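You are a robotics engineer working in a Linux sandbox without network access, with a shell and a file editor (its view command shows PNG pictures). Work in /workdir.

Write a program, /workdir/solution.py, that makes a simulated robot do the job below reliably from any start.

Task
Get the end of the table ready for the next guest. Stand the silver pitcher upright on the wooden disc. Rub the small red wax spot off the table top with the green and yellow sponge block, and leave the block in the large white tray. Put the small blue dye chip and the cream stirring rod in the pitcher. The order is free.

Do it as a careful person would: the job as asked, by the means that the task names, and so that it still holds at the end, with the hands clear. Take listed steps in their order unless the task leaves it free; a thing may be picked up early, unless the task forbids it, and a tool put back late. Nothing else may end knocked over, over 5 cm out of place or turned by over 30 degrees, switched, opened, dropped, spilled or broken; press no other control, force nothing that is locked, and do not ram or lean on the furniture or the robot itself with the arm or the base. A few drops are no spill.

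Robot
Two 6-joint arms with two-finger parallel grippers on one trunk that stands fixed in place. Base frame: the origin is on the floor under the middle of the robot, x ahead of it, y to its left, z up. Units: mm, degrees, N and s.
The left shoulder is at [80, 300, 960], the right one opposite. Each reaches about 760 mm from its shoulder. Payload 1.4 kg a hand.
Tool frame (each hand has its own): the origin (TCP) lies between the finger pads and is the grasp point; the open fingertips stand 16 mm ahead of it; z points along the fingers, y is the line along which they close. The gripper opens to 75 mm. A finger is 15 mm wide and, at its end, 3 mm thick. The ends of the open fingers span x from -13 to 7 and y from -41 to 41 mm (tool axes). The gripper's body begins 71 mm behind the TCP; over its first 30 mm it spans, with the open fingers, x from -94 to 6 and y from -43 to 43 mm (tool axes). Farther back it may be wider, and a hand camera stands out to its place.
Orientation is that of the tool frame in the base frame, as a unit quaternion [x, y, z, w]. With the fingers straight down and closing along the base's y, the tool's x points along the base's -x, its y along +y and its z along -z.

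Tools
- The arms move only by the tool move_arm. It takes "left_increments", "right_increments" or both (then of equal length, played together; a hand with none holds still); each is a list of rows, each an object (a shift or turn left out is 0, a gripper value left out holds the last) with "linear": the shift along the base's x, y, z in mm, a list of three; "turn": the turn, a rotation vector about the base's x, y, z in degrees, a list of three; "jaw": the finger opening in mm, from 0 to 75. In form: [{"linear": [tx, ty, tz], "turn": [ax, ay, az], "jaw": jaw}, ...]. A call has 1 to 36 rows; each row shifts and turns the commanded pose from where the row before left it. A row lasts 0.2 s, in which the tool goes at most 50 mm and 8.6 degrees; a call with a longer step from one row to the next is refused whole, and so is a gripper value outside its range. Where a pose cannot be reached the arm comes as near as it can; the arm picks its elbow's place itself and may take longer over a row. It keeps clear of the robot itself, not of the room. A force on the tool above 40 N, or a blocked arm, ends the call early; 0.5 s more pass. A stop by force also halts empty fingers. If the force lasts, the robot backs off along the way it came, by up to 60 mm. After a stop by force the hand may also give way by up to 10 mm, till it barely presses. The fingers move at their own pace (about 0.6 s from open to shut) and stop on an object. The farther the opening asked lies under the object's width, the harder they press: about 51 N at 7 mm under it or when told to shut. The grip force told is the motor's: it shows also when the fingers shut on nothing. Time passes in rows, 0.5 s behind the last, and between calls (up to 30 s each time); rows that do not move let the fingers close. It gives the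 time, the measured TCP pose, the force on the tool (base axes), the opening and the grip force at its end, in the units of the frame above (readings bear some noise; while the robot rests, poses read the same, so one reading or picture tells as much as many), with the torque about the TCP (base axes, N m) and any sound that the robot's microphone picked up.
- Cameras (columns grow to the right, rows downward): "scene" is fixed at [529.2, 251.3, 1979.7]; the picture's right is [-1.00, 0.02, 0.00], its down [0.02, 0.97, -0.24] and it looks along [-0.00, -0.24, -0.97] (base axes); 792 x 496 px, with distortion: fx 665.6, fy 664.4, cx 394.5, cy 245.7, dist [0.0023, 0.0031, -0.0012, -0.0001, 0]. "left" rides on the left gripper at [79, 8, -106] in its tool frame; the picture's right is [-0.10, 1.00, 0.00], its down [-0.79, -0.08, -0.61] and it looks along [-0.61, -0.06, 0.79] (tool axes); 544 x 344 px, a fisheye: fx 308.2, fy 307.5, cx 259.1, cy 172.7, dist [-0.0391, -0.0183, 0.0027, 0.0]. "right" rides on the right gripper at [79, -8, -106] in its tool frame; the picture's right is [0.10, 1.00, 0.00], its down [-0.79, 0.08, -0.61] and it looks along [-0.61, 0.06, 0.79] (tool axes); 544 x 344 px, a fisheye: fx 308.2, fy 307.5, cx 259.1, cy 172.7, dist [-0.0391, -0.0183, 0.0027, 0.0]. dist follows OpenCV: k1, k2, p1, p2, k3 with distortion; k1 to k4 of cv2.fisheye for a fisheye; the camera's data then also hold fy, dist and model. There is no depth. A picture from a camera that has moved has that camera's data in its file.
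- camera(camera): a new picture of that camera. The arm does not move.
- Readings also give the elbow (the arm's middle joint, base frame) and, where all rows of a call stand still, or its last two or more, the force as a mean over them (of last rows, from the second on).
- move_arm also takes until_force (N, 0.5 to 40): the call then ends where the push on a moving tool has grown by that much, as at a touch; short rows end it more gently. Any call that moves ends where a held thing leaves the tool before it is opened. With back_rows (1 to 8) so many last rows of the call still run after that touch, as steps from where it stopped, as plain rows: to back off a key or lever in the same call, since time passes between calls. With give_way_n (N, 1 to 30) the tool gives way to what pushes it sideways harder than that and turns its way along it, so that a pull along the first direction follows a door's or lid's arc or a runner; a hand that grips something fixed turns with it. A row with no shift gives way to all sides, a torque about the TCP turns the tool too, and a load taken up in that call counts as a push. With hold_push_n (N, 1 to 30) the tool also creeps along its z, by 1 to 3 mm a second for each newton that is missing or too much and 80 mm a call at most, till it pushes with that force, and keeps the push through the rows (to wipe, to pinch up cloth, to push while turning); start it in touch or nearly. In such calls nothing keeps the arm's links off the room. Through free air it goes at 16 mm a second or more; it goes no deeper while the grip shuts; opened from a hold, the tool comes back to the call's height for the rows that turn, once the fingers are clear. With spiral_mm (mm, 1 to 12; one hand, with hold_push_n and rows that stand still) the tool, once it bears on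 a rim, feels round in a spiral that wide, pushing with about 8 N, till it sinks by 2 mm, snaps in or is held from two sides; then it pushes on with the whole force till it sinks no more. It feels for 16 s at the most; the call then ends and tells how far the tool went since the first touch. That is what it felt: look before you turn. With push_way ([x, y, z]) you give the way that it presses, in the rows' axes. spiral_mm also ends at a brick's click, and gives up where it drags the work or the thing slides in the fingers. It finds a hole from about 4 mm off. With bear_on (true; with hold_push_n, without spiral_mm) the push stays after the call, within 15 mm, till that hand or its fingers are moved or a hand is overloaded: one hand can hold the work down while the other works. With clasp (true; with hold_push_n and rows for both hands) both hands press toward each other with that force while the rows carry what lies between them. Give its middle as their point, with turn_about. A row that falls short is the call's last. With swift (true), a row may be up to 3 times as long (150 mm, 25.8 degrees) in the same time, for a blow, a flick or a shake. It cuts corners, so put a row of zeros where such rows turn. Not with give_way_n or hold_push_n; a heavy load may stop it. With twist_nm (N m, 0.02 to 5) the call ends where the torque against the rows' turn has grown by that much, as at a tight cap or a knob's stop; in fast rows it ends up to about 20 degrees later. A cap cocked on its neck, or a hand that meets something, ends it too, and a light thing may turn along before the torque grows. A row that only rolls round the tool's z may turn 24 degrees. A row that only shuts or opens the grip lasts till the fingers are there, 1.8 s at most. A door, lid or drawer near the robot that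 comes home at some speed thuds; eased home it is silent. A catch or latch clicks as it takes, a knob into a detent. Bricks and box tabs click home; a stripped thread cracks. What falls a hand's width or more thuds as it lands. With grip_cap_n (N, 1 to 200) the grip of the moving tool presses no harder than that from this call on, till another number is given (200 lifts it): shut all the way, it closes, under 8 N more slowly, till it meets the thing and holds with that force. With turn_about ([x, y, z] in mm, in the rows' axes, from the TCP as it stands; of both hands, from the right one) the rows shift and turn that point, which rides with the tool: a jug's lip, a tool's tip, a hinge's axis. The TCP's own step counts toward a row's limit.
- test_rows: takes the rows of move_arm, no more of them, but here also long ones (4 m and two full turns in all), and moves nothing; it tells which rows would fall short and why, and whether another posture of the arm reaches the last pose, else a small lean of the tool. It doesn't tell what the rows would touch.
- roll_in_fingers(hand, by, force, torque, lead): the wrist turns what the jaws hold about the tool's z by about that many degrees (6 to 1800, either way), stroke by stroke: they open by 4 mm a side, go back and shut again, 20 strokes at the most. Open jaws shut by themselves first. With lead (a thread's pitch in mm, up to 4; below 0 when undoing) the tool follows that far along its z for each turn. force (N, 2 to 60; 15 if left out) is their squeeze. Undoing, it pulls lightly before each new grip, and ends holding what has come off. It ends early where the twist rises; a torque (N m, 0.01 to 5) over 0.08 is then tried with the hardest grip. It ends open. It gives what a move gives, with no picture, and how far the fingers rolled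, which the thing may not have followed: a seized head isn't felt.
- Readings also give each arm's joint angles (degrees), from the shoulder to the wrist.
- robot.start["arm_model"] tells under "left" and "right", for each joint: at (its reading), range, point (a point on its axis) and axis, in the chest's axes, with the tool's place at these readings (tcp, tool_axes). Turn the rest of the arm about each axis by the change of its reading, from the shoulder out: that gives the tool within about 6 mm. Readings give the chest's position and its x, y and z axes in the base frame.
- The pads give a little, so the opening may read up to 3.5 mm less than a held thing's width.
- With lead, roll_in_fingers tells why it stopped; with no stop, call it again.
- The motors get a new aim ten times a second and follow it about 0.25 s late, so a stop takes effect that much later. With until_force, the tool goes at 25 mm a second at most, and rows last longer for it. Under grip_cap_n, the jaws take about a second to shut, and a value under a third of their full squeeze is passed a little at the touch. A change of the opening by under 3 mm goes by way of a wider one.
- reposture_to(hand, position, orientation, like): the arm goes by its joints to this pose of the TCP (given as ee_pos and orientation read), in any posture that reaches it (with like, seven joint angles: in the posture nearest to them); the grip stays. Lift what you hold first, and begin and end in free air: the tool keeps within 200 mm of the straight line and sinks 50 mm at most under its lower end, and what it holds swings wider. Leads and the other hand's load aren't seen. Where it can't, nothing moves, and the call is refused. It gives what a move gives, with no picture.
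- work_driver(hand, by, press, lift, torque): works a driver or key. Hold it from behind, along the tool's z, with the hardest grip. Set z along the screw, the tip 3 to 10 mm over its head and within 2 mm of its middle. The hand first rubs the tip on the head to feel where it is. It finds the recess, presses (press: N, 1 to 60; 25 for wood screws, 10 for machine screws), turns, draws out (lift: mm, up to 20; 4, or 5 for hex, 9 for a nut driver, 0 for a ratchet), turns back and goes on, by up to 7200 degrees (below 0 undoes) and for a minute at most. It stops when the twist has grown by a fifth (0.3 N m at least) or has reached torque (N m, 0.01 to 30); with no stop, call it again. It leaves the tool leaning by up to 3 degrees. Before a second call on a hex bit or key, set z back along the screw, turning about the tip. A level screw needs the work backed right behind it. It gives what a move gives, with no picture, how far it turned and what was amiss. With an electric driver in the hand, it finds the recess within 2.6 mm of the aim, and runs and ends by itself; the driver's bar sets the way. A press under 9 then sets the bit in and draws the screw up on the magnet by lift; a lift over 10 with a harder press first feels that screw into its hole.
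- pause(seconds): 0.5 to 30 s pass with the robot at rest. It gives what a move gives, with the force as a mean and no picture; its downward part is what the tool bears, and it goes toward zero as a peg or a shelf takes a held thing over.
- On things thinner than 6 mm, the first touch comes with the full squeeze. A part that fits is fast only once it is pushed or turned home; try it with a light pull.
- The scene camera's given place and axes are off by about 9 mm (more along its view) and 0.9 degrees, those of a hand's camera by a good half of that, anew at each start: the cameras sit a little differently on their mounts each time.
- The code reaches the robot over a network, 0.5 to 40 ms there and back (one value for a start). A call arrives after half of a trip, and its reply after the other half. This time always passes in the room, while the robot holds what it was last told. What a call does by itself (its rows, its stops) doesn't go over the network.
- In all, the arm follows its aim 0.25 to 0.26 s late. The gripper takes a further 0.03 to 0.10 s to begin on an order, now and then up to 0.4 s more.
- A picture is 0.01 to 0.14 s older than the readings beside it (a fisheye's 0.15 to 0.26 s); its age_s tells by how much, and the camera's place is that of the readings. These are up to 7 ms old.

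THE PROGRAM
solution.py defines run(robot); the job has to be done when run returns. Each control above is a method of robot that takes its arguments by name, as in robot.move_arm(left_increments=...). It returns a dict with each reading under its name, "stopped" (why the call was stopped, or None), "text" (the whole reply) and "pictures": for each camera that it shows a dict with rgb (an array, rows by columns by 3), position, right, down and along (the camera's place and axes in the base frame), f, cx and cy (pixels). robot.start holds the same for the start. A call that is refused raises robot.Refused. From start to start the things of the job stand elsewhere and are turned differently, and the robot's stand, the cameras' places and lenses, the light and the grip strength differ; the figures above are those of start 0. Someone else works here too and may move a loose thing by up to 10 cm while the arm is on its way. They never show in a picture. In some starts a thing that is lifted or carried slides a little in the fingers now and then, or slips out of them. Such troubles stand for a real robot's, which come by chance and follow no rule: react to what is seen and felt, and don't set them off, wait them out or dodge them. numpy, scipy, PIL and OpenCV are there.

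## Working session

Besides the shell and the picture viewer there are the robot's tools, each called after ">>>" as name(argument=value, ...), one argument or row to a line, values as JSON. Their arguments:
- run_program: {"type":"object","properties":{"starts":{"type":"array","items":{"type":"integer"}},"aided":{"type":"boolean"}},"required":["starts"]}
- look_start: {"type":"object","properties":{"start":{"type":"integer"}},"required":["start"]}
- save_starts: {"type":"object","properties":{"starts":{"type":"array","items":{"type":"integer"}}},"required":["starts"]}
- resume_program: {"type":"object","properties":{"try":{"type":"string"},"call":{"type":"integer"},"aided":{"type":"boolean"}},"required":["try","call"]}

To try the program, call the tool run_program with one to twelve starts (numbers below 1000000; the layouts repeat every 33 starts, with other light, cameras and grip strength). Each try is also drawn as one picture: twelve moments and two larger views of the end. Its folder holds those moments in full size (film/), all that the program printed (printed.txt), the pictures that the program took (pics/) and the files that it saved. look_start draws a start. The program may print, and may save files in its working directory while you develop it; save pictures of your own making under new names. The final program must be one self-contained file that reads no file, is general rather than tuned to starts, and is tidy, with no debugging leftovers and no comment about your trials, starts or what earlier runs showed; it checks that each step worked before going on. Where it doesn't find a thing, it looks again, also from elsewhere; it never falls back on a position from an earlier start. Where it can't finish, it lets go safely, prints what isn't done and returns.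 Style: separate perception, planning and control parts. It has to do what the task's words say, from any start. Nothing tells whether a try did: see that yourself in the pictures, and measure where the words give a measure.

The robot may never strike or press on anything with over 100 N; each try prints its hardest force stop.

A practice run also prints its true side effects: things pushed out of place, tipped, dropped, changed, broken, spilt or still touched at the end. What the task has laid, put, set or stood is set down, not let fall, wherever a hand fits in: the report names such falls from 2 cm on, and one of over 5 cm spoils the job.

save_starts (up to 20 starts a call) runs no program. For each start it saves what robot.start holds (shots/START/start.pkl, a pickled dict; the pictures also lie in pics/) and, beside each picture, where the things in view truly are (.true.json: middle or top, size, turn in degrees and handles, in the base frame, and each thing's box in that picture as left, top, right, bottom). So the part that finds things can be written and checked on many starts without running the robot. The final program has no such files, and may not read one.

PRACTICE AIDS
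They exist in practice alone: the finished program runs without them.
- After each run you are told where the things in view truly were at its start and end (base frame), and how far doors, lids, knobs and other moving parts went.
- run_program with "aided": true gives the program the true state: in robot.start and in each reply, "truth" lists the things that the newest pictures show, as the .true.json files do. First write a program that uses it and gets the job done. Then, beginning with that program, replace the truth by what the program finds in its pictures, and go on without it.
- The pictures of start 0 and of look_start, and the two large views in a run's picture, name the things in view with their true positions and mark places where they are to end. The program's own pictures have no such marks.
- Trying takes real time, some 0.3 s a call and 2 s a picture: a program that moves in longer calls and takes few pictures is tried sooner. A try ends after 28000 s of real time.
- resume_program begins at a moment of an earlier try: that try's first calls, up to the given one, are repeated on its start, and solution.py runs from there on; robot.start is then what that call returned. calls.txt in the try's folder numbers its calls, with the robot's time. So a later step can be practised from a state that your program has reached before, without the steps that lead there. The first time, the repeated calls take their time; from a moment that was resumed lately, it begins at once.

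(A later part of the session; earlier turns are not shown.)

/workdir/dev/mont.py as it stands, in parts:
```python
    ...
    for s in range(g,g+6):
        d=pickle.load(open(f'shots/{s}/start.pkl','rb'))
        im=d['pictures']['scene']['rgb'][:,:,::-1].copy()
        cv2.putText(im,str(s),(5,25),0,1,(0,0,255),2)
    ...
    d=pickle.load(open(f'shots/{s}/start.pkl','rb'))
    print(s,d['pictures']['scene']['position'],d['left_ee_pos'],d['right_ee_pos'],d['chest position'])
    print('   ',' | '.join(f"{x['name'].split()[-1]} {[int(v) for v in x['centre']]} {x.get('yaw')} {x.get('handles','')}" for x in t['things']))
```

View /workdir/view/m0.png

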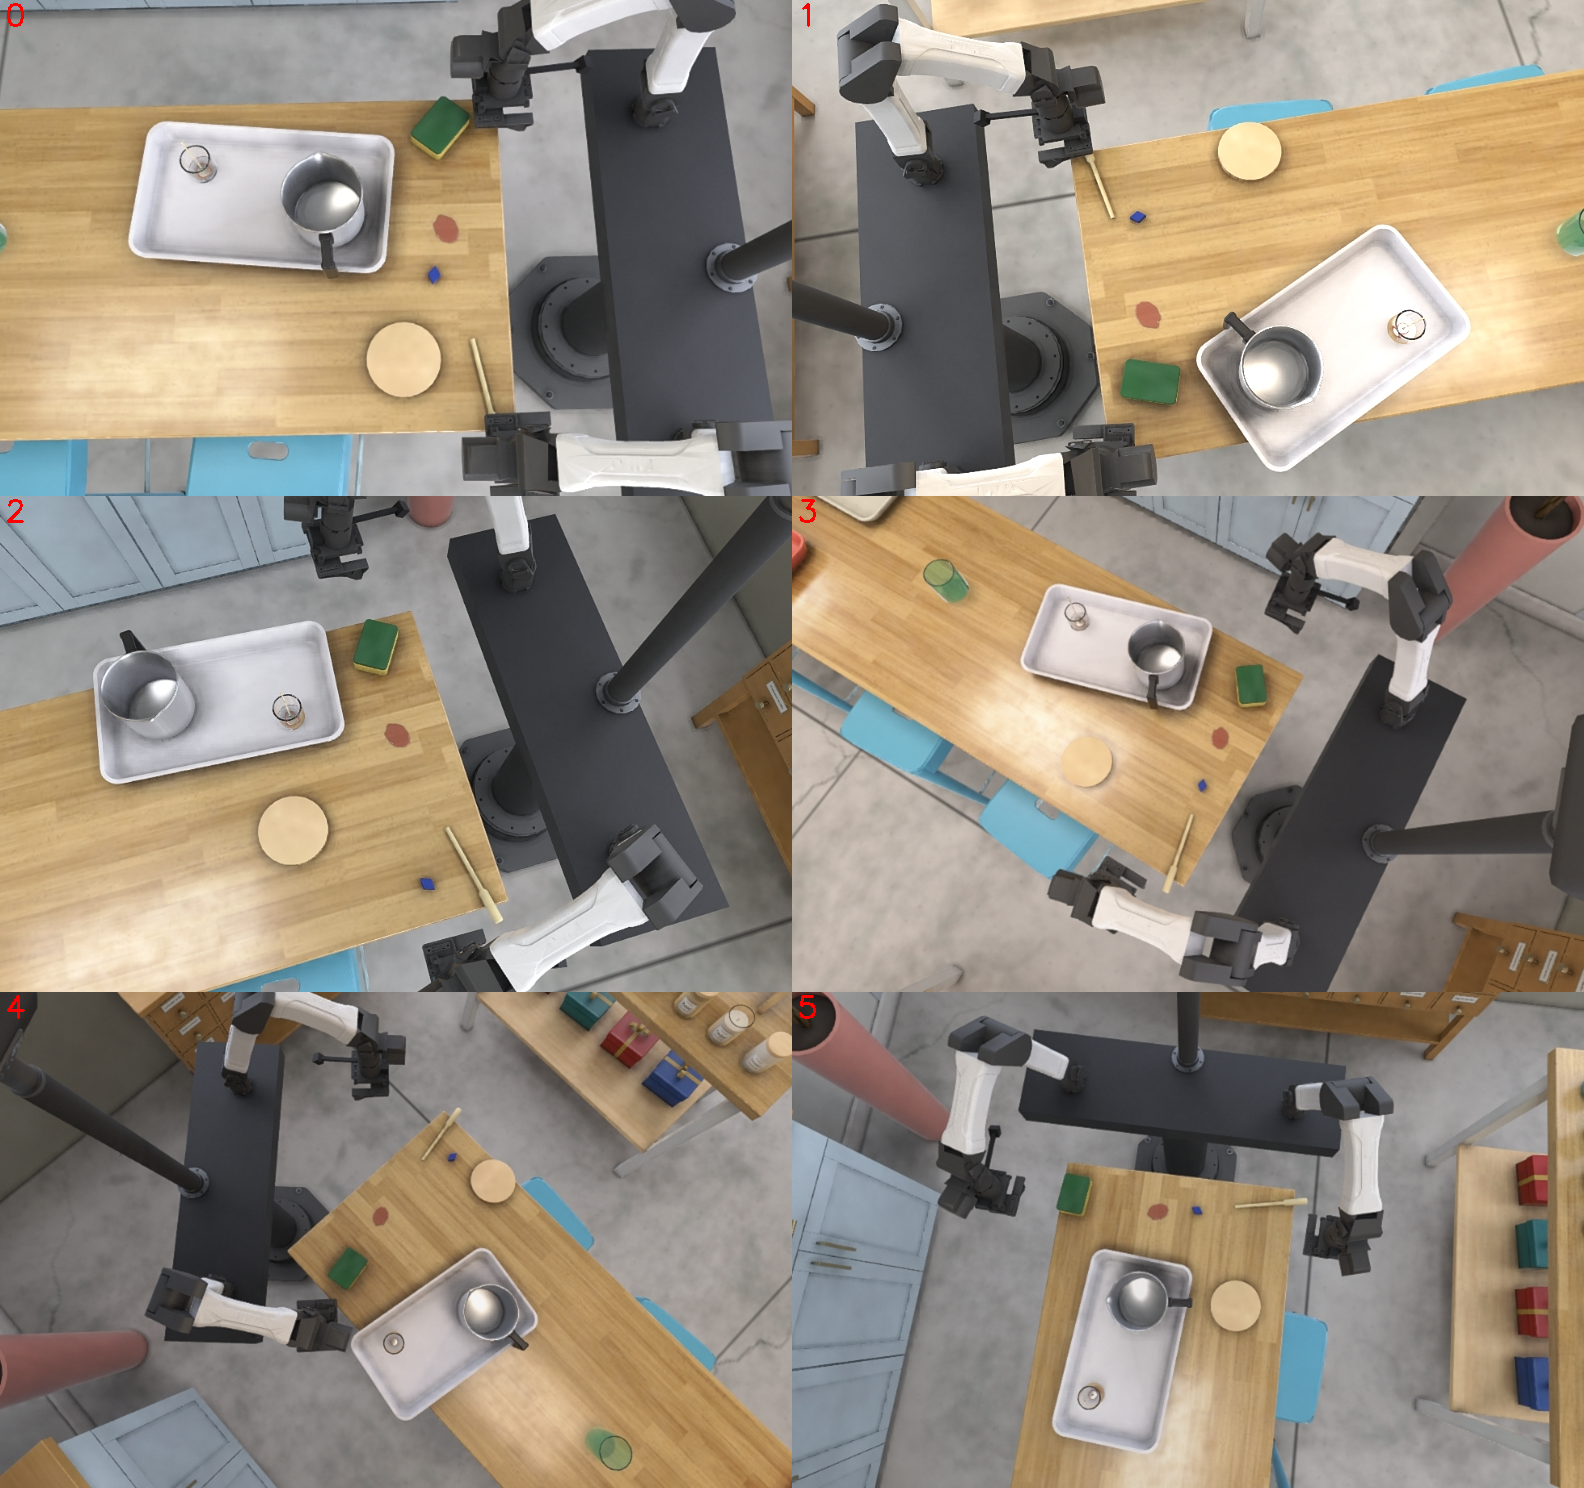

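View /workdir/view/m6.png

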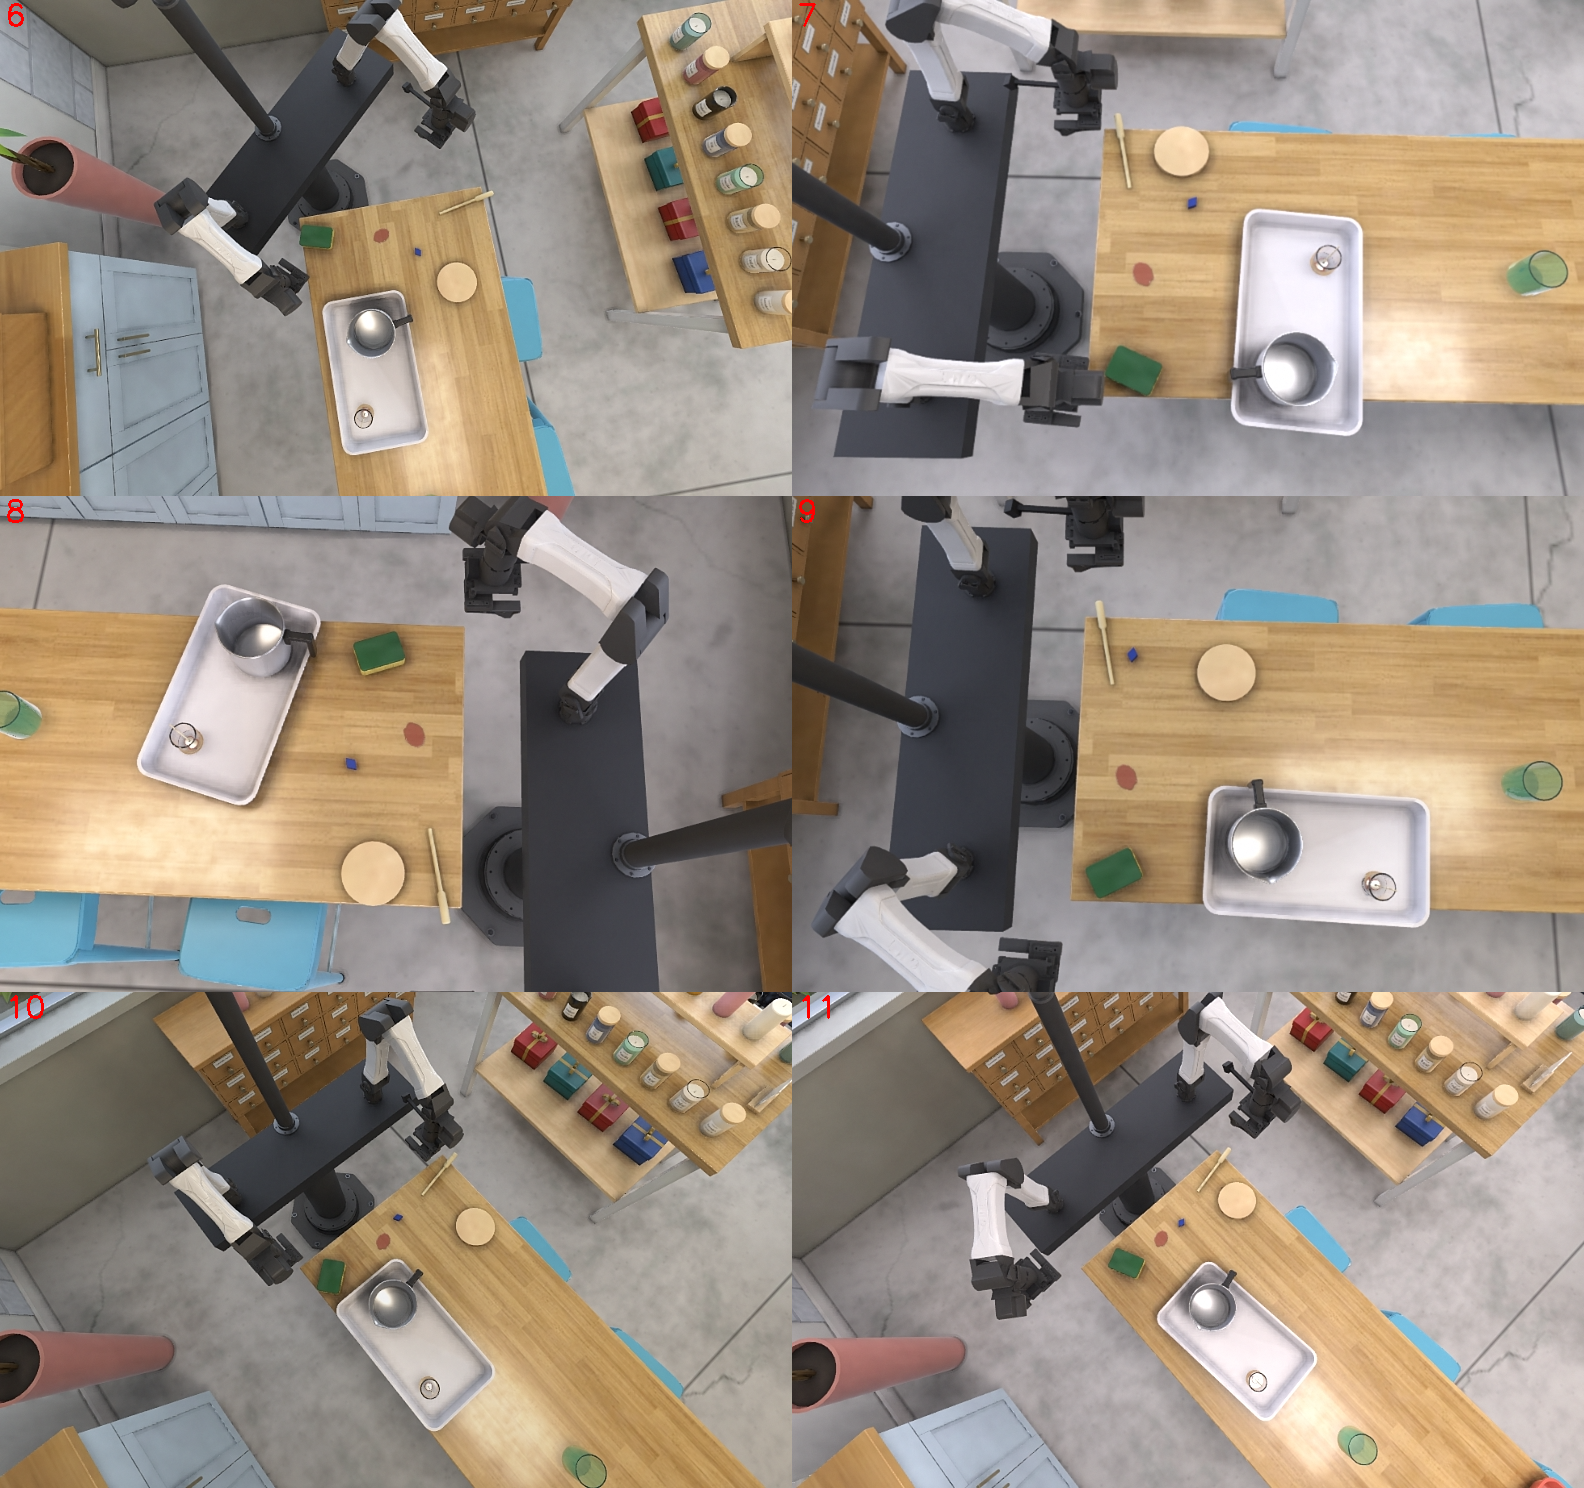

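```bash
cd /workdir; cat > dev/ortho.py <<'E'
import pickle,numpy as np,cv2,json,sys
def project(p,P):
    d=P-p['position']
    x=d@p['right'];y=d@p['down'];z=d@p['along']
    a=x/z;b=y/z
    k=p['dist']
    if p['model']=='fisheye':
        r=np.hypot(x,y)+1e-9;t=np.arctan2(r,z)
        td=t*(1+k[0]*t**2+k[1]*t**4+k[2]*t**6+k[3]*t**8)
        a=x/r*td;b=y/r*td
    else:
        r2=a*a+b*b;s=1+k[0]*r2+k[1]*r2**2+k[4]*r2**3
        a,b=a*s+2*k[2]*a*b+k[3]*(r2+2*a*a),b*s+k[2]*(r2+2*b*b)+2*k[3]*a*b
    return np.stack([p['f']*a+p['cx'],p['fy']*b+p['cy']],-1)
def ortho(p,z=900,x0=200,x1=1050,y0=-700,y1=450,res=2):
    xs=np.arange(x1,x0,-res);ys=np.arange(y1,y0,-res)
    X,Y=np.meshgrid(xs,ys,indexing='ij')
    uv=project(p,np.stack([X,Y,np.full(X.shape,z)],-1).astype(float)).astype(np.float32)
    return cv2.remap(p['rgb'],uv[...,0],uv[...,1],cv2.INTER_CUBIC)
if __name__=='__main__':
  for g in range(0,36,12):
    ims=[]
    for s in range(g,g+12):
        d=pickle.load(open(f'shots/{s}/start.pkl','rb'))
        im=ortho(d['pictures']['scene'])[:,:,::-1].copy()
        cv2.putText(im,str(s),(5,25),0,1,(0,0,255),2)
        for sy in(300,-300): cv2.circle(im,(int((450-sy)/2),int((1050-80)/2)),350,(0,0,255),1)
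        ims.append(im)
    cv2.imwrite(f'view/o{g}.png',np.vstack([np.hstack(ims[i:i+3]) for i in (0,3,6,9)]))
E
python3 dev/ortho.py; python3 -c "
import pickle
for s in range(40):
    d=pickle.load(open(f'shots/{s}/start.pkl','rb'))['pictures']
    print(s,[(round(d[c]['f']),d[c]['rgb'].shape[:2],d[c]['model']) for c in d], d['scene']['dist'])
"
```

```text
0 [(666, (496, 792), 'radial'), (308, (344, 544), 'fisheye'), (308, (344, 544), 'fisheye')] [ 0.0023  0.0031 -0.0012 -0.0001  0.    ]
1 [(643, (496, 792), 'radial'), (308, (344, 544), 'fisheye'), (308, (344, 544), 'fisheye')] [ 0.0023  0.0031 -0.0012 -0.0001  0.    ]
2 [(613, (496, 792), 'radial'), (308, (344, 544), 'fisheye'), (308, (344, 544), 'fisheye')] [ 0.0023  0.0031 -0.0012 -0.0001  0.    ]
3 [(462, (496, 792), 'radial'), (308, (344, 544), 'fisheye'), (308, (344, 544), 'fisheye')] [ 0.0023  0.0031 -0.0012 -0.0001  0.    ]
4 [(424, (496, 792), 'radial'), (308, (344, 544), 'fisheye'), (308, (344, 544), 'fisheye')] [ 0.0023  0.0031 -0.0012 -0.0001  0.    ]
5 [(460, (496, 792), 'radial'), (308, (344, 544), 'fisheye'), (308, (344, 544), 'fisheye')] [ 0.0023  0.0031 -0.0012 -0.0001  0.    ]
6 [(368, (496, 792), 'radial'), (308, (344, 544), 'fisheye'), (308, (344, 544), 'fisheye')] [ 0.0023  0.0031 -0.0012 -0.0001  0.    ]
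7 [(538, (496, 792), 'radial'), (308, (344, 544), 'fisheye'), (308, (344, 544), 'fisheye')] [ 0.0023  0.0031 -0.0012 -0.0001  0.    ]
8 [(616, (496, 792), 'radial'), (308, (344, 544), 'fisheye'), (308, (344, 544), 'fisheye')] [ 0.0023  0.0031 -0.0012 -0.0001  0.    ]
9 [(582, (496, 792), 'radial'), (308, (344, 544), 'fisheye'), (308, (344, 544), 'fisheye')] [ 0.0023  0.0031 -0.0012 -0.0001  0.    ]
10 [(363, (496, 792), 'radial'), (308, (344, 544), 'fisheye'), (308, (344, 544), 'fisheye')] [ 0.0023  0.0031 -0.0012 -0.0001  0.    ]
11 [(377, (496, 792), 'radial'), (308, (344, 544), 'fisheye'), (308, (344, 544), 'fisheye')] [ 0.0023  0.0031 -0.0012 -0.0001  0.    ]
12 [(652, (496, 792), 'radial'), (308, (344, 544), 'fisheye'), (308, (344, 544), 'fisheye')] [ 0.0023  0.0031 -0.0012 -0.0001  0.    ]
13 [(482, (496, 792), 'radial'), (308, (344, 544), 'fisheye'), (308, (344, 544), 'fisheye')] [ 0.0023  0.0031 -0.0012 -0.0001  0.    ]
14 [(585, (496, 792), 'radial'), (308, (344, 544), 'fisheye'), (308, (344, 544), 'fisheye')] [ 0.0023  0.0031 -0.0012 -0.0001  0.    ]
15 [(666, (496, 792), 'radial'), (308, (344, 544), 'fisheye'), (308, (344, 544), 'fisheye')] [ 0.0023  0.0031 -0.0012 -0.0001  0.    ]
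16 [(436, (496, 792), 'radial'), (308, (344, 544), 'fisheye'), (308, (344, 544), 'fisheye')] [ 0.0023  0.0031 -0.0012 -0.0001  0.    ]
17 [(448, (496, 792), 'radial'), (308, (344, 544), 'fisheye'), (308, (344, 544), 'fisheye')] [ 0.0023  0.0031 -0.0012 -0.0001  0.    ]
18 [(650, (496, 792), 'radial'), (308, (344, 544), 'fisheye'), (308, (344, 544), 'fisheye')] [ 0.0023  0.0031 -0.0012 -0.0001  0.    ]
19 [(405, (496, 792), 'radial'), (308, (344, 544), 'fisheye'), (308, (344, 544), 'fisheye')] [ 0.0023  0.0031 -0.0012 -0.0001  0.    ]
20 [(393, (496, 792), 'radial'), (308, (344, 544), 'fisheye'), (308, (344, 544), 'fisheye')] [ 0.0023  0.0031 -0.0012 -0.0001  0.    ]
21 [(666, (496, 792), 'radial'), (308, (344, 544), 'fisheye'), (308, (344, 544), 'fisheye')] [ 0.0023  0.0031 -0.0012 -0.0001  0.    ]
22 [(418, (496, 792), 'radial'), (308, (344, 544), 'fisheye'), (308, (344, 544), 'fisheye')] [ 0.0023  0.0031 -0.0012 -0.0001  0.    ]
23 [(400, (496, 792), 'radial'), (308, (344, 544), 'fisheye'), (308, (344, 544), 'fisheye')] [ 0.0023  0.0031 -0.0012 -0.0001  0.    ]
24 [(403, (496, 792), 'radial'), (308, (344, 544), 'fisheye'), (308, (344, 544), 'fisheye')] [ 0.0023  0.0031 -0.0012 -0.0001  0.    ]
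25 [(412, (496, 792), 'radial'), (308, (344, 544), 'fisheye'), (308, (344, 544), 'fisheye')] [ 0.0023  0.0031 -0.0012 -0.0001  0.    ]
26 [(666, (496, 792), 'radial'), (308, (344, 544), 'fisheye'), (308, (344, 544), 'fisheye')] [ 0.0023  0.0031 -0.0012 -0.0001  0.    ]
27 [(492, (496, 792), 'radial'), (308, (344, 544), 'fisheye'), (308, (344, 544), 'fisheye')] [ 0.0023  0.0031 -0.0012 -0.0001  0.    ]
28 [(666, (496, 792), 'radial'), (308, (344, 544), 'fisheye'), (308, (344, 544), 'fisheye')] [ 0.0023  0.0031 -0.0012 -0.0001  0.    ]
29 [(436, (496, 792), 'radial'), (308, (344, 544), 'fisheye'), (308, (344, 544), 'fisheye')] [ 0.0023  0.0031 -0.0012 -0.0001  0.    ]
30 [(654, (496, 792), 'radial'), (308, (344, 544), 'fisheye'), (308, (344, 544), 'fisheye')] [ 0.0023  0.0031 -0.0012 -0.0001  0.    ]
31 [(460, (496, 792), 'radial'), (308, (344, 544), 'fisheye'), (308, (344, 544), 'fisheye')] [ 0.0023  0.0031 -0.0012 -0.0001  0.    ]
32 [(569, (496, 792), 'radial'), (308, (344, 544), 'fisheye'), (308, (344, 544), 'fisheye')] [ 0.0023  0.0031 -0.0012 -0.0001  0.    ]
33 [(642, (496, 792), 'radial'), (308, (344, 544), 'fisheye'), (308, (344, 544), 'fisheye')] [ 0.0023  0.0031 -0.0012 -0.0001  0.    ]
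34 [(518, (496, 792), 'radial'), (308, (344, 544), 'fisheye'), (308, (344, 544), 'fisheye')] [ 0.0023  0.0031 -0.0012 -0.0001  0.    ]
35 [(591, (496, 792), 'radial'), (308, (344, 544), 'fisheye'), (308, (344, 544), 'fisheye')] [ 0.0023  0.0031 -0.0012 -0.0001  0.    ]
36 [(522, (496, 792), 'radial'), (308, (344, 544), 'fisheye'), (308, (344, 544), 'fisheye')] [ 0.0023  0.0031 -0.0012 -0.0001  0.    ]
37 [(517, (496, 792), 'radial'), (308, (344, 544), 'fisheye'), (308, (344, 544), 'fisheye')] [ 0.0023  0.0031 -0.0012 -0.0001  0.    ]
38 [(620, (496, 792), 'radial'), (308, (344, 544), 'fisheye'), (308, (344, 544), 'fisheye')] [ 0.0023  0.0031 -0.0012 -0.0001  0.    ]
39 [(666, (496, 792), 'radial'), (308, (344, 544), 'fisheye'), (308, (344, 544), 'fisheye')] [ 0.0023  0.0031 -0.0012 -0.0001  0.    ]
```

View /workdir/view/o12.png

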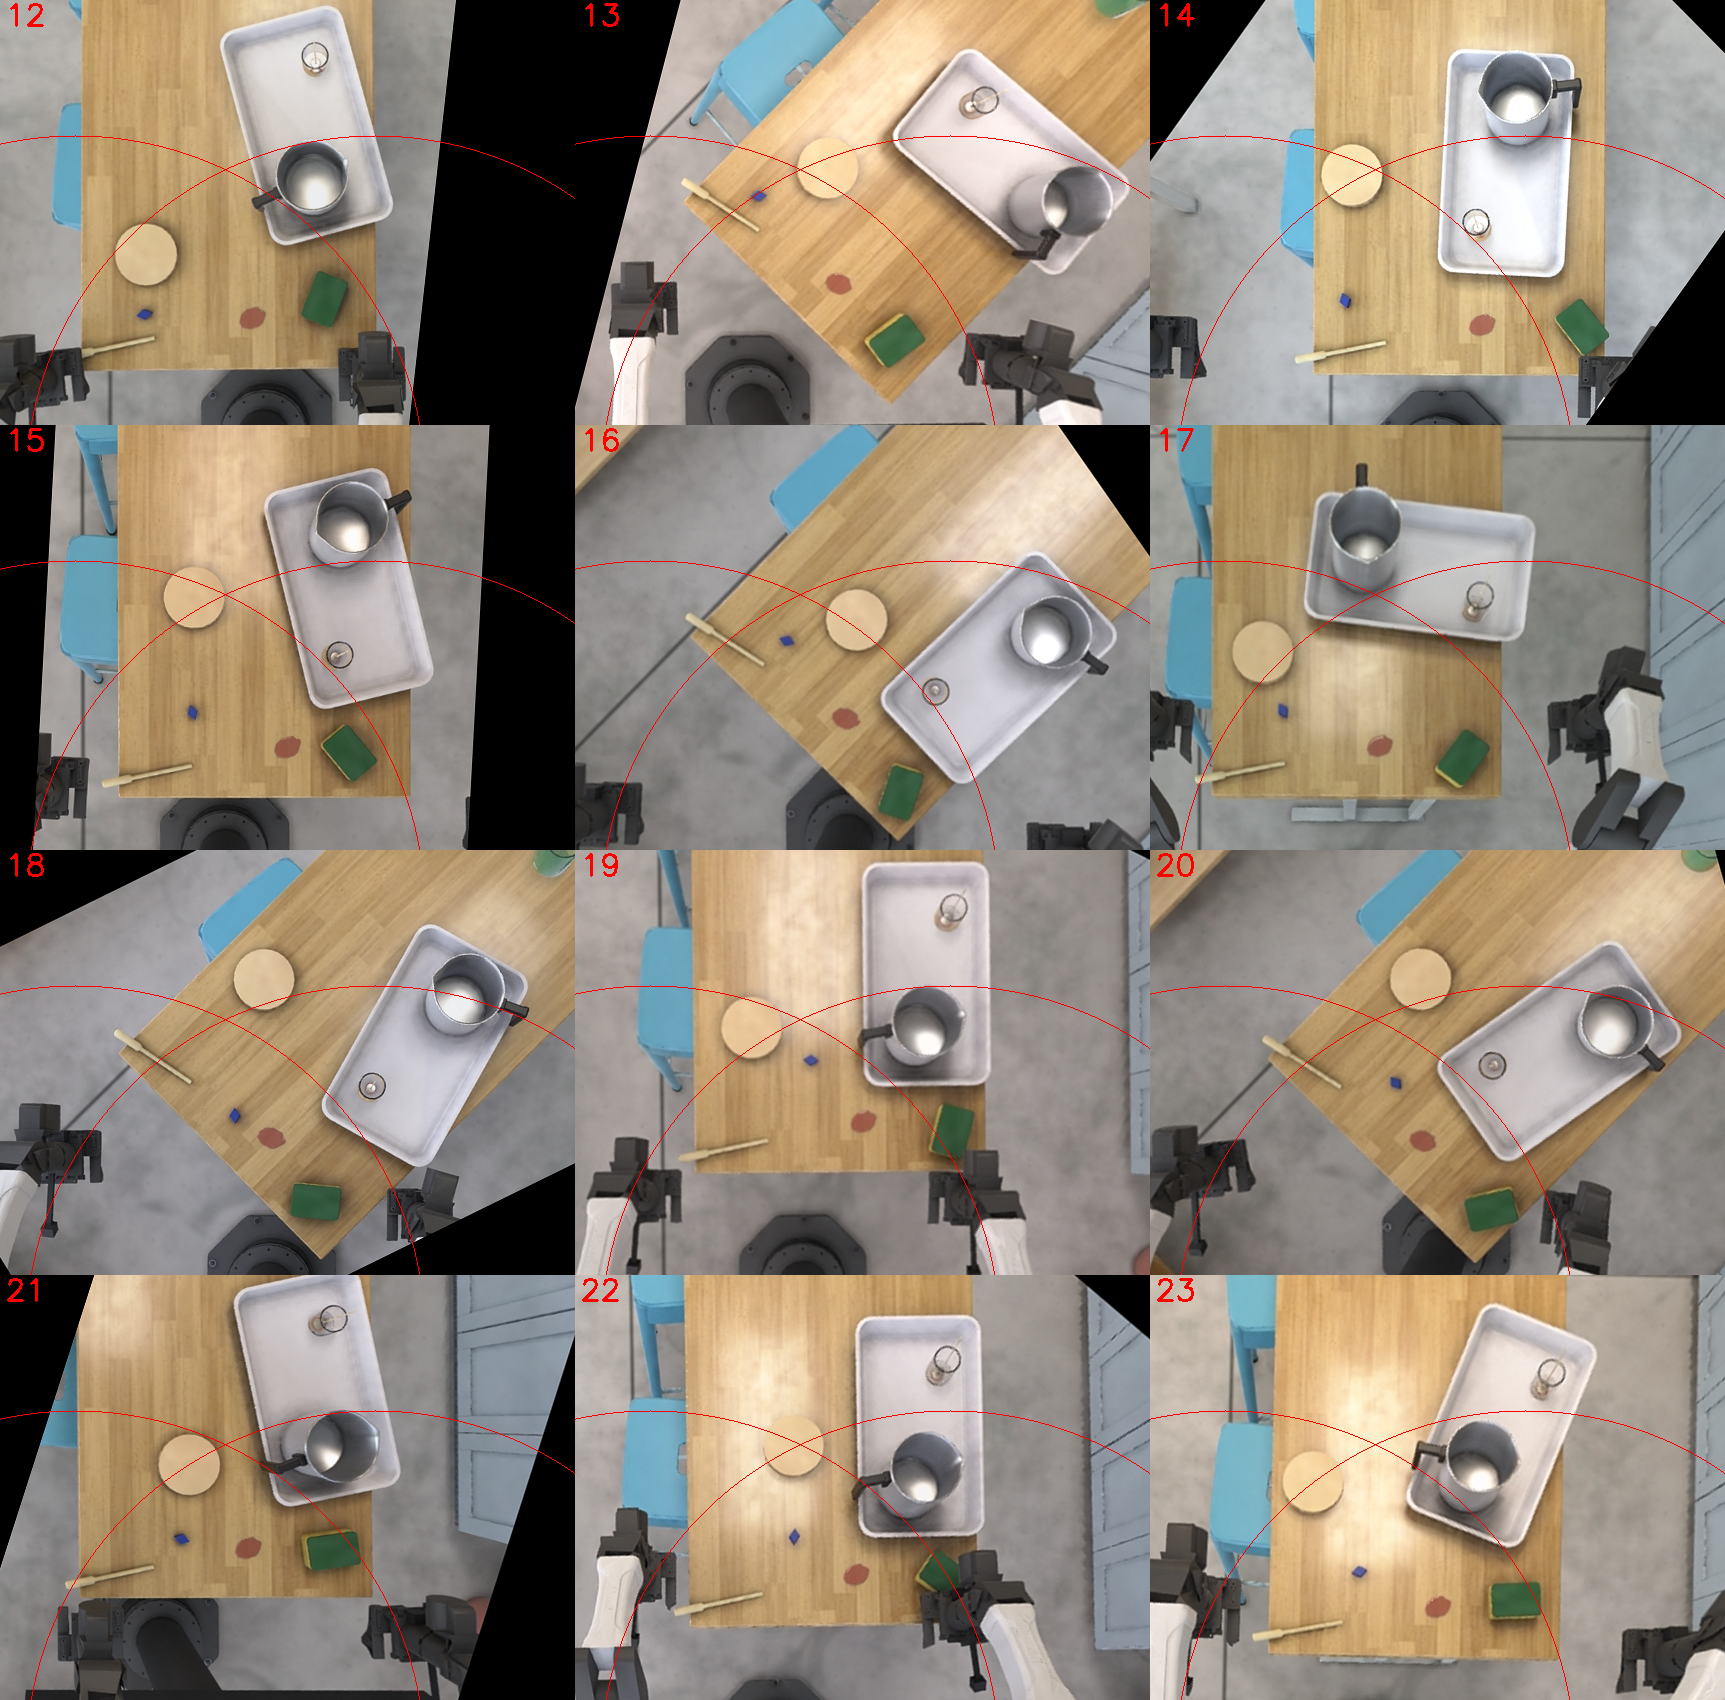

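View /workdir/view/o24.png

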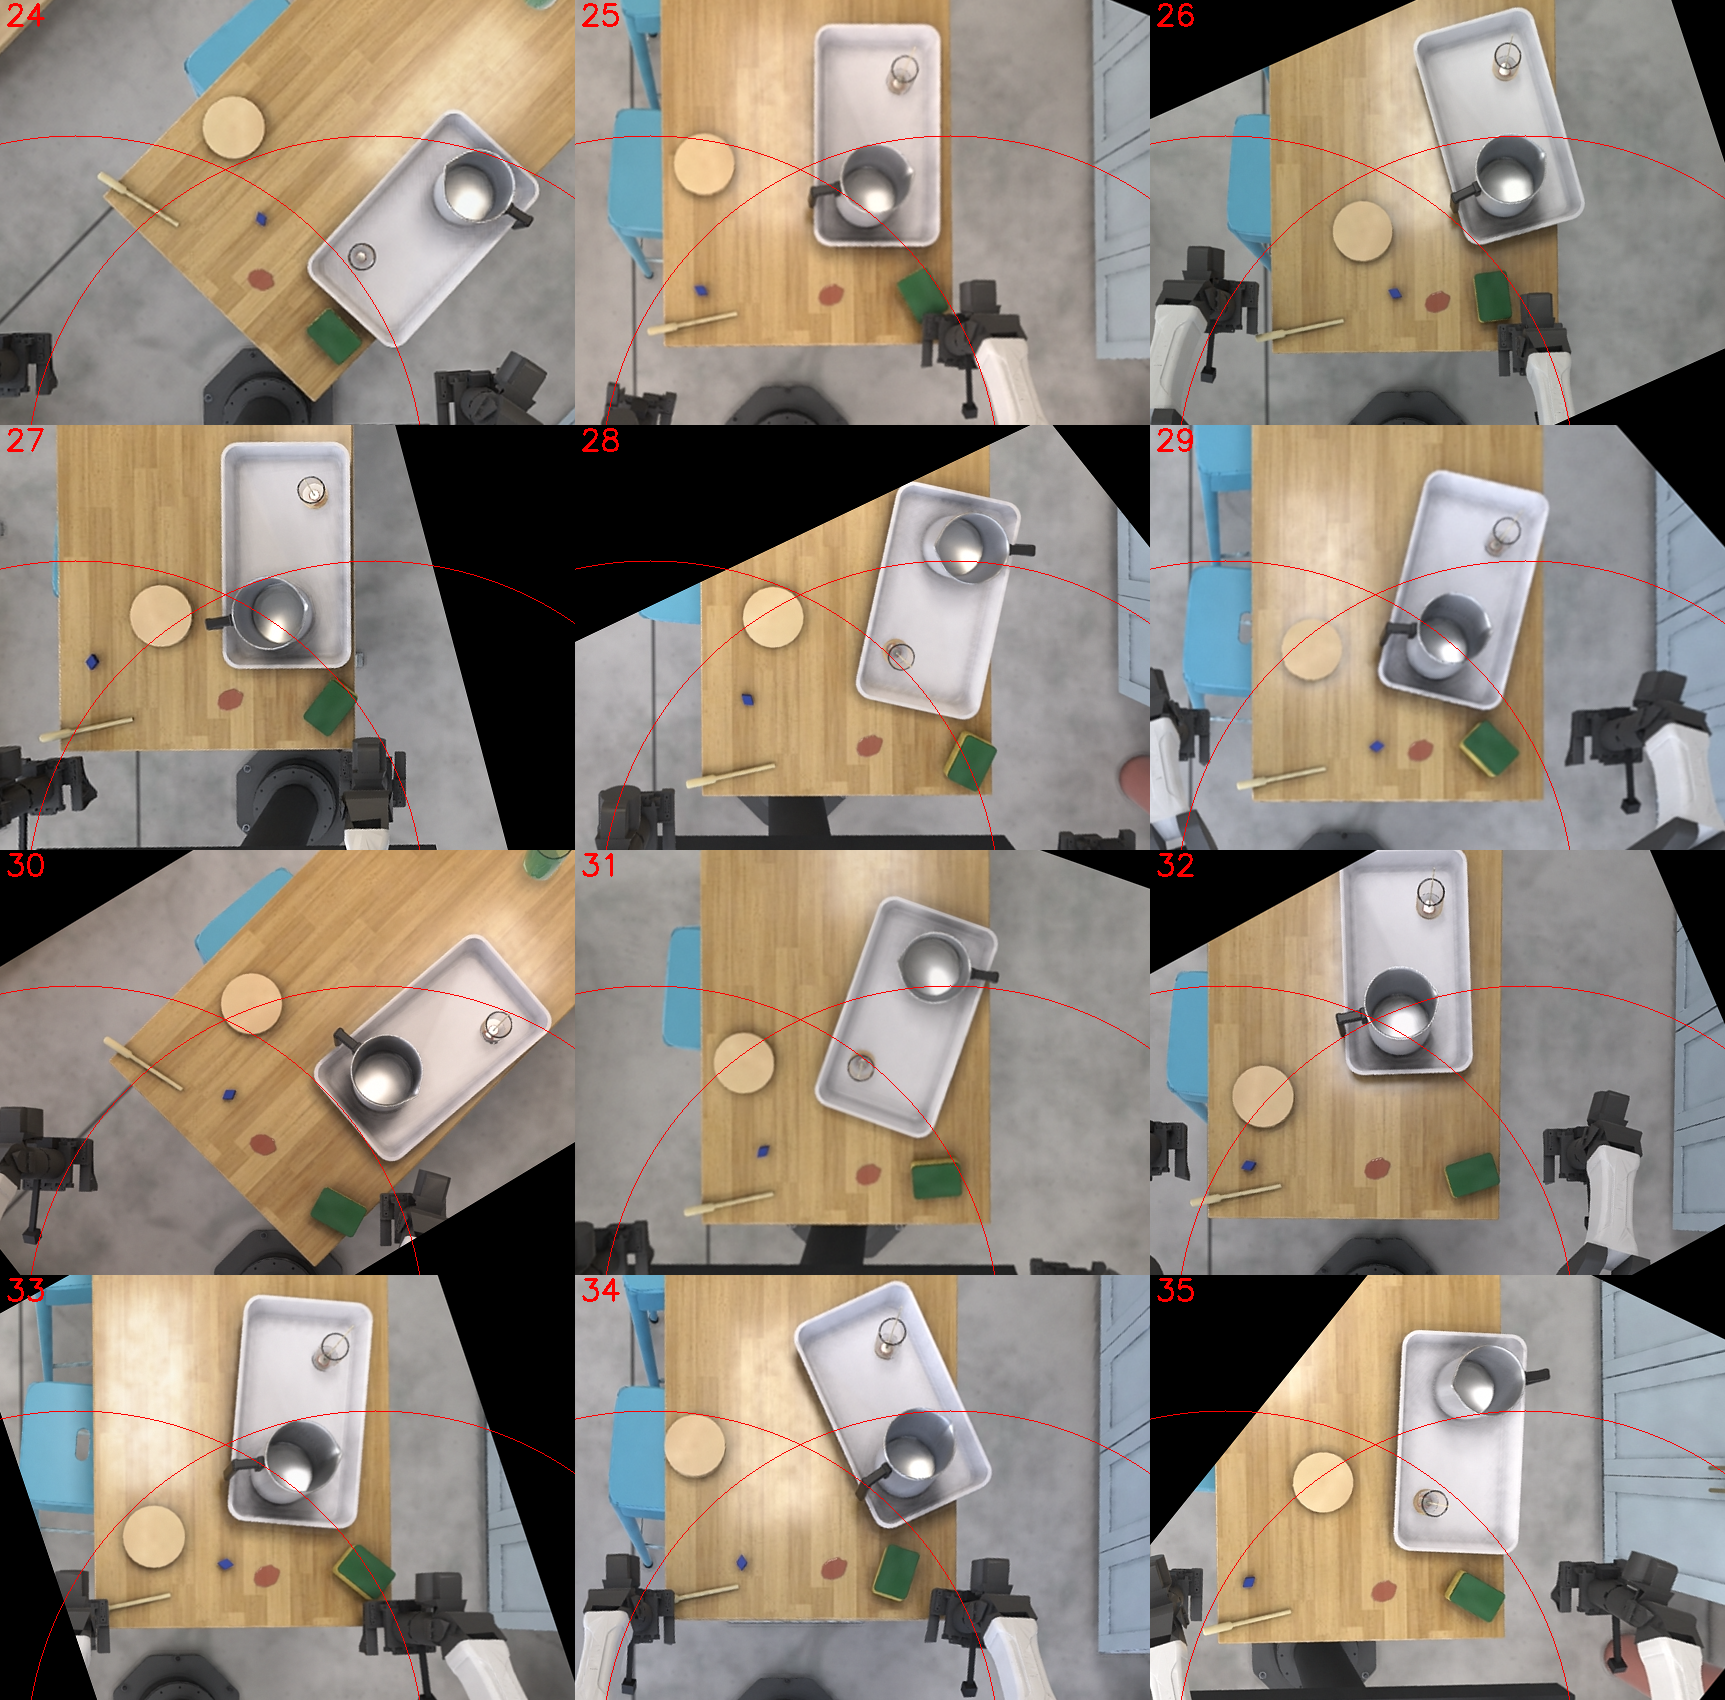

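```bash
cd /workdir; cat > dev/kin0.py <<'E'
import pickle,numpy as np,json
from scipy.spatial.transform import Rotation as Rot
np.set_printoptions(precision=2,suppress=True,linewidth=160)
def fk_model(m,q):
    R=np.eye(3);t=np.zeros(3);pts=[];axs=[]
    for a0,p,ax,qi in zip(m['at'],m['point'],m['axis'],q):
        p=np.array(p);ax=np.array(ax)
        pts.append(R@p+t);axs.append(R@ax)
        if not ax.any(): continue
        Ri=Rot.from_rotvec(ax/np.linalg.norm(ax)*np.radians(qi-a0)).as_matrix()
        t=R@(p-Ri@p)+t;R=R@Ri
    return R@np.array(m['tcp'])+t,R@np.array(m['tool_axes']).T,np.array(pts),np.array(axs)
for s in (0,8,22,25):
    d=pickle.load(open(f'shots/{s}/start.pkl','rb'))
    for h in('left','right'):
        m=d['arm_model'][h]
        p,R,pts,axs=fk_model(m,[0,0,0,90,90,90,0])
        print(s,h,m['at'],p,R.ravel()); 
        if s==0: print(pts,axs)
t=json.load(open('shots/25/pics/000_scene.true.json'))
print([x for x in t['things'] if x['name']=='sponge'])
t=json.load(open('shots/2/pics/000_scene.true.json'))
print([x for x in t['things'] if x['name'] not in('sponge',)])
E
python3 dev/kin0.py
```

```text
0 left [-0.04, 7.86, 0.0, 118.17, 53.32, 90.3, -0.28] [281.   300.04  83.72] [-1. -0.  0. -0.  1. -0. -0. -0. -1.]
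[[ 60.   300.   -40.9 ]
 [ 80.   299.99  -0.  ]
 [ 80.   299.99  -0.  ]
 [ 80.   299.96 263.98]
 [324.93 300.   324.04]
 [364.49 299.97 249.98]
 [324.99 300.01 214.73]] [[ 0.  0. -1.]
 [-0.  1.  0.]
 [ 0.  0.  0.]
 [-0.  1. -0.]
 [-0.  1. -0.]
 [ 1.  0.  0.]
 [-0.  0.  1.]]
0 right [-0.25, 7.91, 0.0, 118.32, 53.47, 90.47, -0.28] [ 280.92 -299.95   83.64] [-1. -0. -0.  0.  1.  0.  0.  0. -1.]
[[  60.   -300.    -40.9 ]
 [  80.   -300.01    0.  ]
 [  80.   -300.01    0.  ]
 [  79.97 -299.96  264.01]
 [ 324.98 -299.94  324.02]
 [ 364.49 -299.96  250.01]
 [ 325.   -299.95  214.71]] [[ 0.  0.  1.]
 [-0.  1.  0.]
 [ 0.  0.  0.]
 [-0.  1. -0.]
 [-0.  1. -0.]
 [-1. -0.  0.]
 [-0.  0. -1.]]
8 left [-0.32, 4.75, 0.0, 87.37, 87.6, 90.28, -0.38] [281.02 300.02  83.72] [-1. -0. -0. -0.  1. -0.  0. -0. -1.]
8 right [-36.22, 1.36, 0.0, 90.78, 87.68, 90.42, -35.92] [ 280.99 -300.02   83.68] [-1. -0.  0. -0.  1. -0.  0. -0. -1.]
22 left [-0.37, 29.05, 0.0, 96.53, 54.35, 90.21, -0.28] [281.07 300.    83.75] [-1. -0.  0. -0.  1. -0.  0. -0. -1.]
22 right [-0.23, 7.62, 0.0, 117.95, 53.36, 89.94, 0.22] [ 281.   -300.04   83.73] [-1. -0.  0. -0.  1.  0. -0.  0. -1.]
25 left [0.5, -51.35, 0.0, 163.22, 27.27, 91.02, -16.0] [281.11 299.96  83.65] [-1. -0.  0. -0.  1. -0. -0.  0. -1.]
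25 right [0.1, 7.67, 0.0, 118.17, 53.78, 89.28, -0.43] [ 281.03 -299.99   83.64] [-1. -0. -0. -0.  1. -0.  0. -0. -1.]
[{'name': 'sponge', 'centre': [445.0, -247.0, 923.0], 'corners': [[390.0, -241.0, 924.0], [422.0, -297.0, 918.0], [500.0, -253.0, 921.0], [468.0, -197.0, 928.0]], 'top_z': 948.0, 'box': [458, 207, 500, 246]}]
[{'name': 'pouring pitcher', 'centre': [808.0, -212.0, 960.0], 'size': [182.0, 124.0, 112.0], 'yaw': -83.0, 'tilt': 0, 'foot_top_z': [904.0, 1016.0], 'handles': [[818.0, -296.0, 966.0]], 'box': [100, 134, 195, 244]}, {'name': 'large wooden lid', 'centre': [623.0, 102.0, 907.0], 'size': [120.0, 120.0, 14.0], 'yaw': -34.0, 'tilt': 0, 'foot_top_z': [900.0, 914.0], 'box': [258, 300, 328, 370]}, {'name': 'work tray', 'centre': [697.0, -162.0, 920.0], 'size': [235.0, 420.0, 40.0], 'yaw': -93.0, 'tilt': 0, 'foot_top_z': [900.0, 940.0], 'box': [93, 124, 344, 288]}, {'name': 'dye chip', 'centre': [426.0, 253.0, 906.0], 'size': [32.0, 22.0, 13.0], 'yaw': 127.0, 'tilt': 0, 'foot_top_z': [900.0, 913.0], 'box': [420, 382, 435, 394]}, {'name': 'stirring rod', 'centre': [347.0, 257.0, 907.0], 'size': [16.0, 16.0, 180.0], 'yaw': 180.0, 'tilt': 88, 'foot_top_z': [895.0, 919.0], 'box': [445, 331, 503, 428]}, {'name': 'votive jar', 'centre': [580.0, -105.0, 929.0], 'size': [52.0, 52.0, 50.0], 'yaw': -93.0, 'tilt': 0, 'foot_top_z': [904.0, 954.0], 'box': [272, 198, 305, 234]}, {'name': 'extra long wick', 'centre': [580.0, -105.0, 968.0], 'size': [19.0, 19.0, 115.0], 'yaw': -93.0, 'tilt': 0, 'foot_top_z': [911.0, 1026.0], 'box': [280, 195, 296, 224]}]
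```

```bash
cd /workdir; cat > dev/kin.py <<'E'
import numpy as np
from scipy.spatial.transform import Rotation as Rot
SIDE={'left':1,'right':-1}
LO=np.array([-148,-88,2,-88,2,-118.]);HI=np.array([173,118,175,88,178,118.])
L1=264.;L2=np.hypot(245,60);BEND=np.degrees(np.arctan2(245,60))
def rx(a): c,s=np.cos(np.radians(a)),np.sin(np.radians(a));return np.array([[1,0,0],[0,c,-s],[0,s,c]])
def ry(a): c,s=np.cos(np.radians(a)),np.sin(np.radians(a));return np.array([[c,0,s],[0,1,0],[-s,0,c]])
def rz(a): c,s=np.cos(np.radians(a)),np.sin(np.radians(a));return np.array([[c,-s,0],[s,c,0],[0,0,1]])
DOWN=np.diag([-1.,1,-1])
def fk(hand,q,pts=False):
    s=SIDE[hand]
    R=rz(-s*q[0]);p=np.array([60,300*s,960.])+R@[20,0,0];P=[p]
    R=R@ry(q[1]);p=p+R@[0,0,264];P.append(p)
    R=R@ry(q[2]-90);p=p+R@[245,0,60];P.append(p)
    R=R@ry(q[3]-90);p=p+R@[0,0,-74];P.append(p)
    R=R@rx(s*(q[4]-90))@rz(s*q[5])@DOWN
    p=p+R@[44,0,166.3]
    return (p,R,P) if pts else (p,R)
def ik(hand,p,R):
    s=SIDE[hand]
    w=p-R@[44,0,166.3]-[60,300*s,960]
    yaw=np.degrees(np.arctan2(w[1],w[0]));r=np.hypot(w[0],w[1])-20
    M=rz(-yaw)@R@DOWN
    a=np.degrees(np.arcsin(-M[1,2]));ph=np.degrees(np.arctan2(M[0,2],M[2,2]));b=np.degrees(np.arctan2(M[1,0],M[1,1]))
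    x=r+74*np.sin(np.radians(ph));z=w[2]+74*np.cos(np.radians(ph));d=np.hypot(x,z)
    if d>L1+L2: return None
    e=np.degrees(np.arccos((d*d-L1*L1-L2*L2)/(2*L1*L2)))
    q2=np.degrees(np.arctan2(x,z)-np.arctan2(L2*np.sin(np.radians(e)),L1+L2*np.cos(np.radians(e))))
    q3=e-BEND+90
    return np.array([-s*yaw,q2,q3,ph-q2-q3+180,90+s*a,s*b])
def tool(hand,p,pitch,roll=0,side=0):
    "tool pitched outward along the line from the arm's base to p"
    yaw=np.degrees(np.arctan2(p[1]-300*SIDE[hand],p[0]-60))
    return rz(yaw)@ry(-pitch)@rx(side)@rz(roll)@DOWN
if __name__=='__main__':
    import pickle
    for st in (0,8,25):
        d=pickle.load(open(f'shots/{st}/start.pkl','rb'))
        for h in SIDE:
            q=np.delete(d[h+'_joint angles'],2);p,R=fk(h,q)
            print(q,p.round(1),d[h+'_ee_pos'],ik(h,p,R).round(2), np.degrees((Rot.from_quat(d[h+'_orientation'])*Rot.from_matrix(R).inv()).magnitude()))
E
python3 dev/kin.py
cat > solution.py <<'E'
import sys,os,pickle,time
import numpy as np
from scipy.spatial.transform import Rotation as Rot
def run(robot):
    print(os.getcwd(),os.path.exists('/workdir/dev/kin.py'),os.listdir('.'),[a for a in dir(robot) if a[0]!='_'])
    def show(r):
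        print(r['clock'],r['stopped'],r['right_ee_pos'],r['right_orientation'],r['right_force'],r['right_joint angles'],list(r.get('pictures',{})))
    up=[{'linear':[0,0,35]}]*4
    r=robot.move_arm(left_increments=up,right_increments=up);show(r);print(r['text']);print(r.keys())
    for i in range(3):
        show(robot.move_arm(right_increments=[{'linear':[0,0,0]}]))
    for i in range(5):
        show(robot.move_arm(right_increments=[{'linear':[2,0,0]}]))
    for i in range(5):
        show(robot.move_arm(right_increments=[{'linear':[0,0,-2]}]))
    for i in range(5):
        show(robot.move_arm(right_increments=[{'linear':[0,0,2]}]))
    for i in range(5):
        show(robot.move_arm(right_increments=[{'turn':[0,-2,0]}]))
    r=robot.camera(camera='right');print(r['text'],r.keys())
    r=robot.test_rows(right_increments=[{'linear':[800,0,0]}]);print(r)
    r=robot.pause(seconds=2);show(r)
    show(robot.move_arm(right_increments=[{'linear':[30,0,10],'turn':[0,-5,0]}]*8))
    show(robot.move_arm(right_increments=[{'linear':[0,0,0]}]*3))
    show(robot.move_arm(right_increments=[{'linear':[-30,0,-10],'turn':[0,5,0]}]*8))
    print(r.get('truth'))
E
```

```text
[  0.    7.9 118.2  53.3  90.3  -0.3] [308.1 301.1 884.9] [308.3, 301.4, 885.2] [ -0.    7.9 118.2  53.3  90.3  -0.3] 0.11990592669628072
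[ -0.2   7.9 118.3  53.5  90.5  -0.3] [ 306.7 -302.5  884.7] [306.6, -302.6, 884.3] [ -0.2   7.9 118.3  53.5  90.5  -0.3] 0.11702858992345432
[-0.3  4.8 87.4 87.6 90.3 -0.4] [ 306.   302.5 1033.2] [306.0, 302.5, 1033.5] [-0.3  4.8 87.4 87.6 90.3 -0.4] 0.1524517669642276
[-36.2   1.4  90.8  87.7  90.4 -35.9] [ 236.4 -462.5 1034.3] [236.3, -462.8, 1034.6] [-36.2   1.4  90.8  87.7  90.4 -35.9] 0.07044645502538811
[  0.5 -51.3 163.2  27.3  91.  -16. ] [248.6 313.4 880. ] [248.8, 313.5, 880.2] [  0.5 -51.3 163.2  27.3  91.  -16. ] 0.0963086864601611
[ 1.000e-01  7.700e+00  1.182e+02  5.380e+01  8.930e+01 -4.000e-01] [ 306.3 -297.8  886. ] [306.5, -297.7, 886.2] [ 1.000e-01  7.700e+00  1.182e+02  5.380e+01  8.930e+01 -4.000e-01] 0.06151956186491704
```

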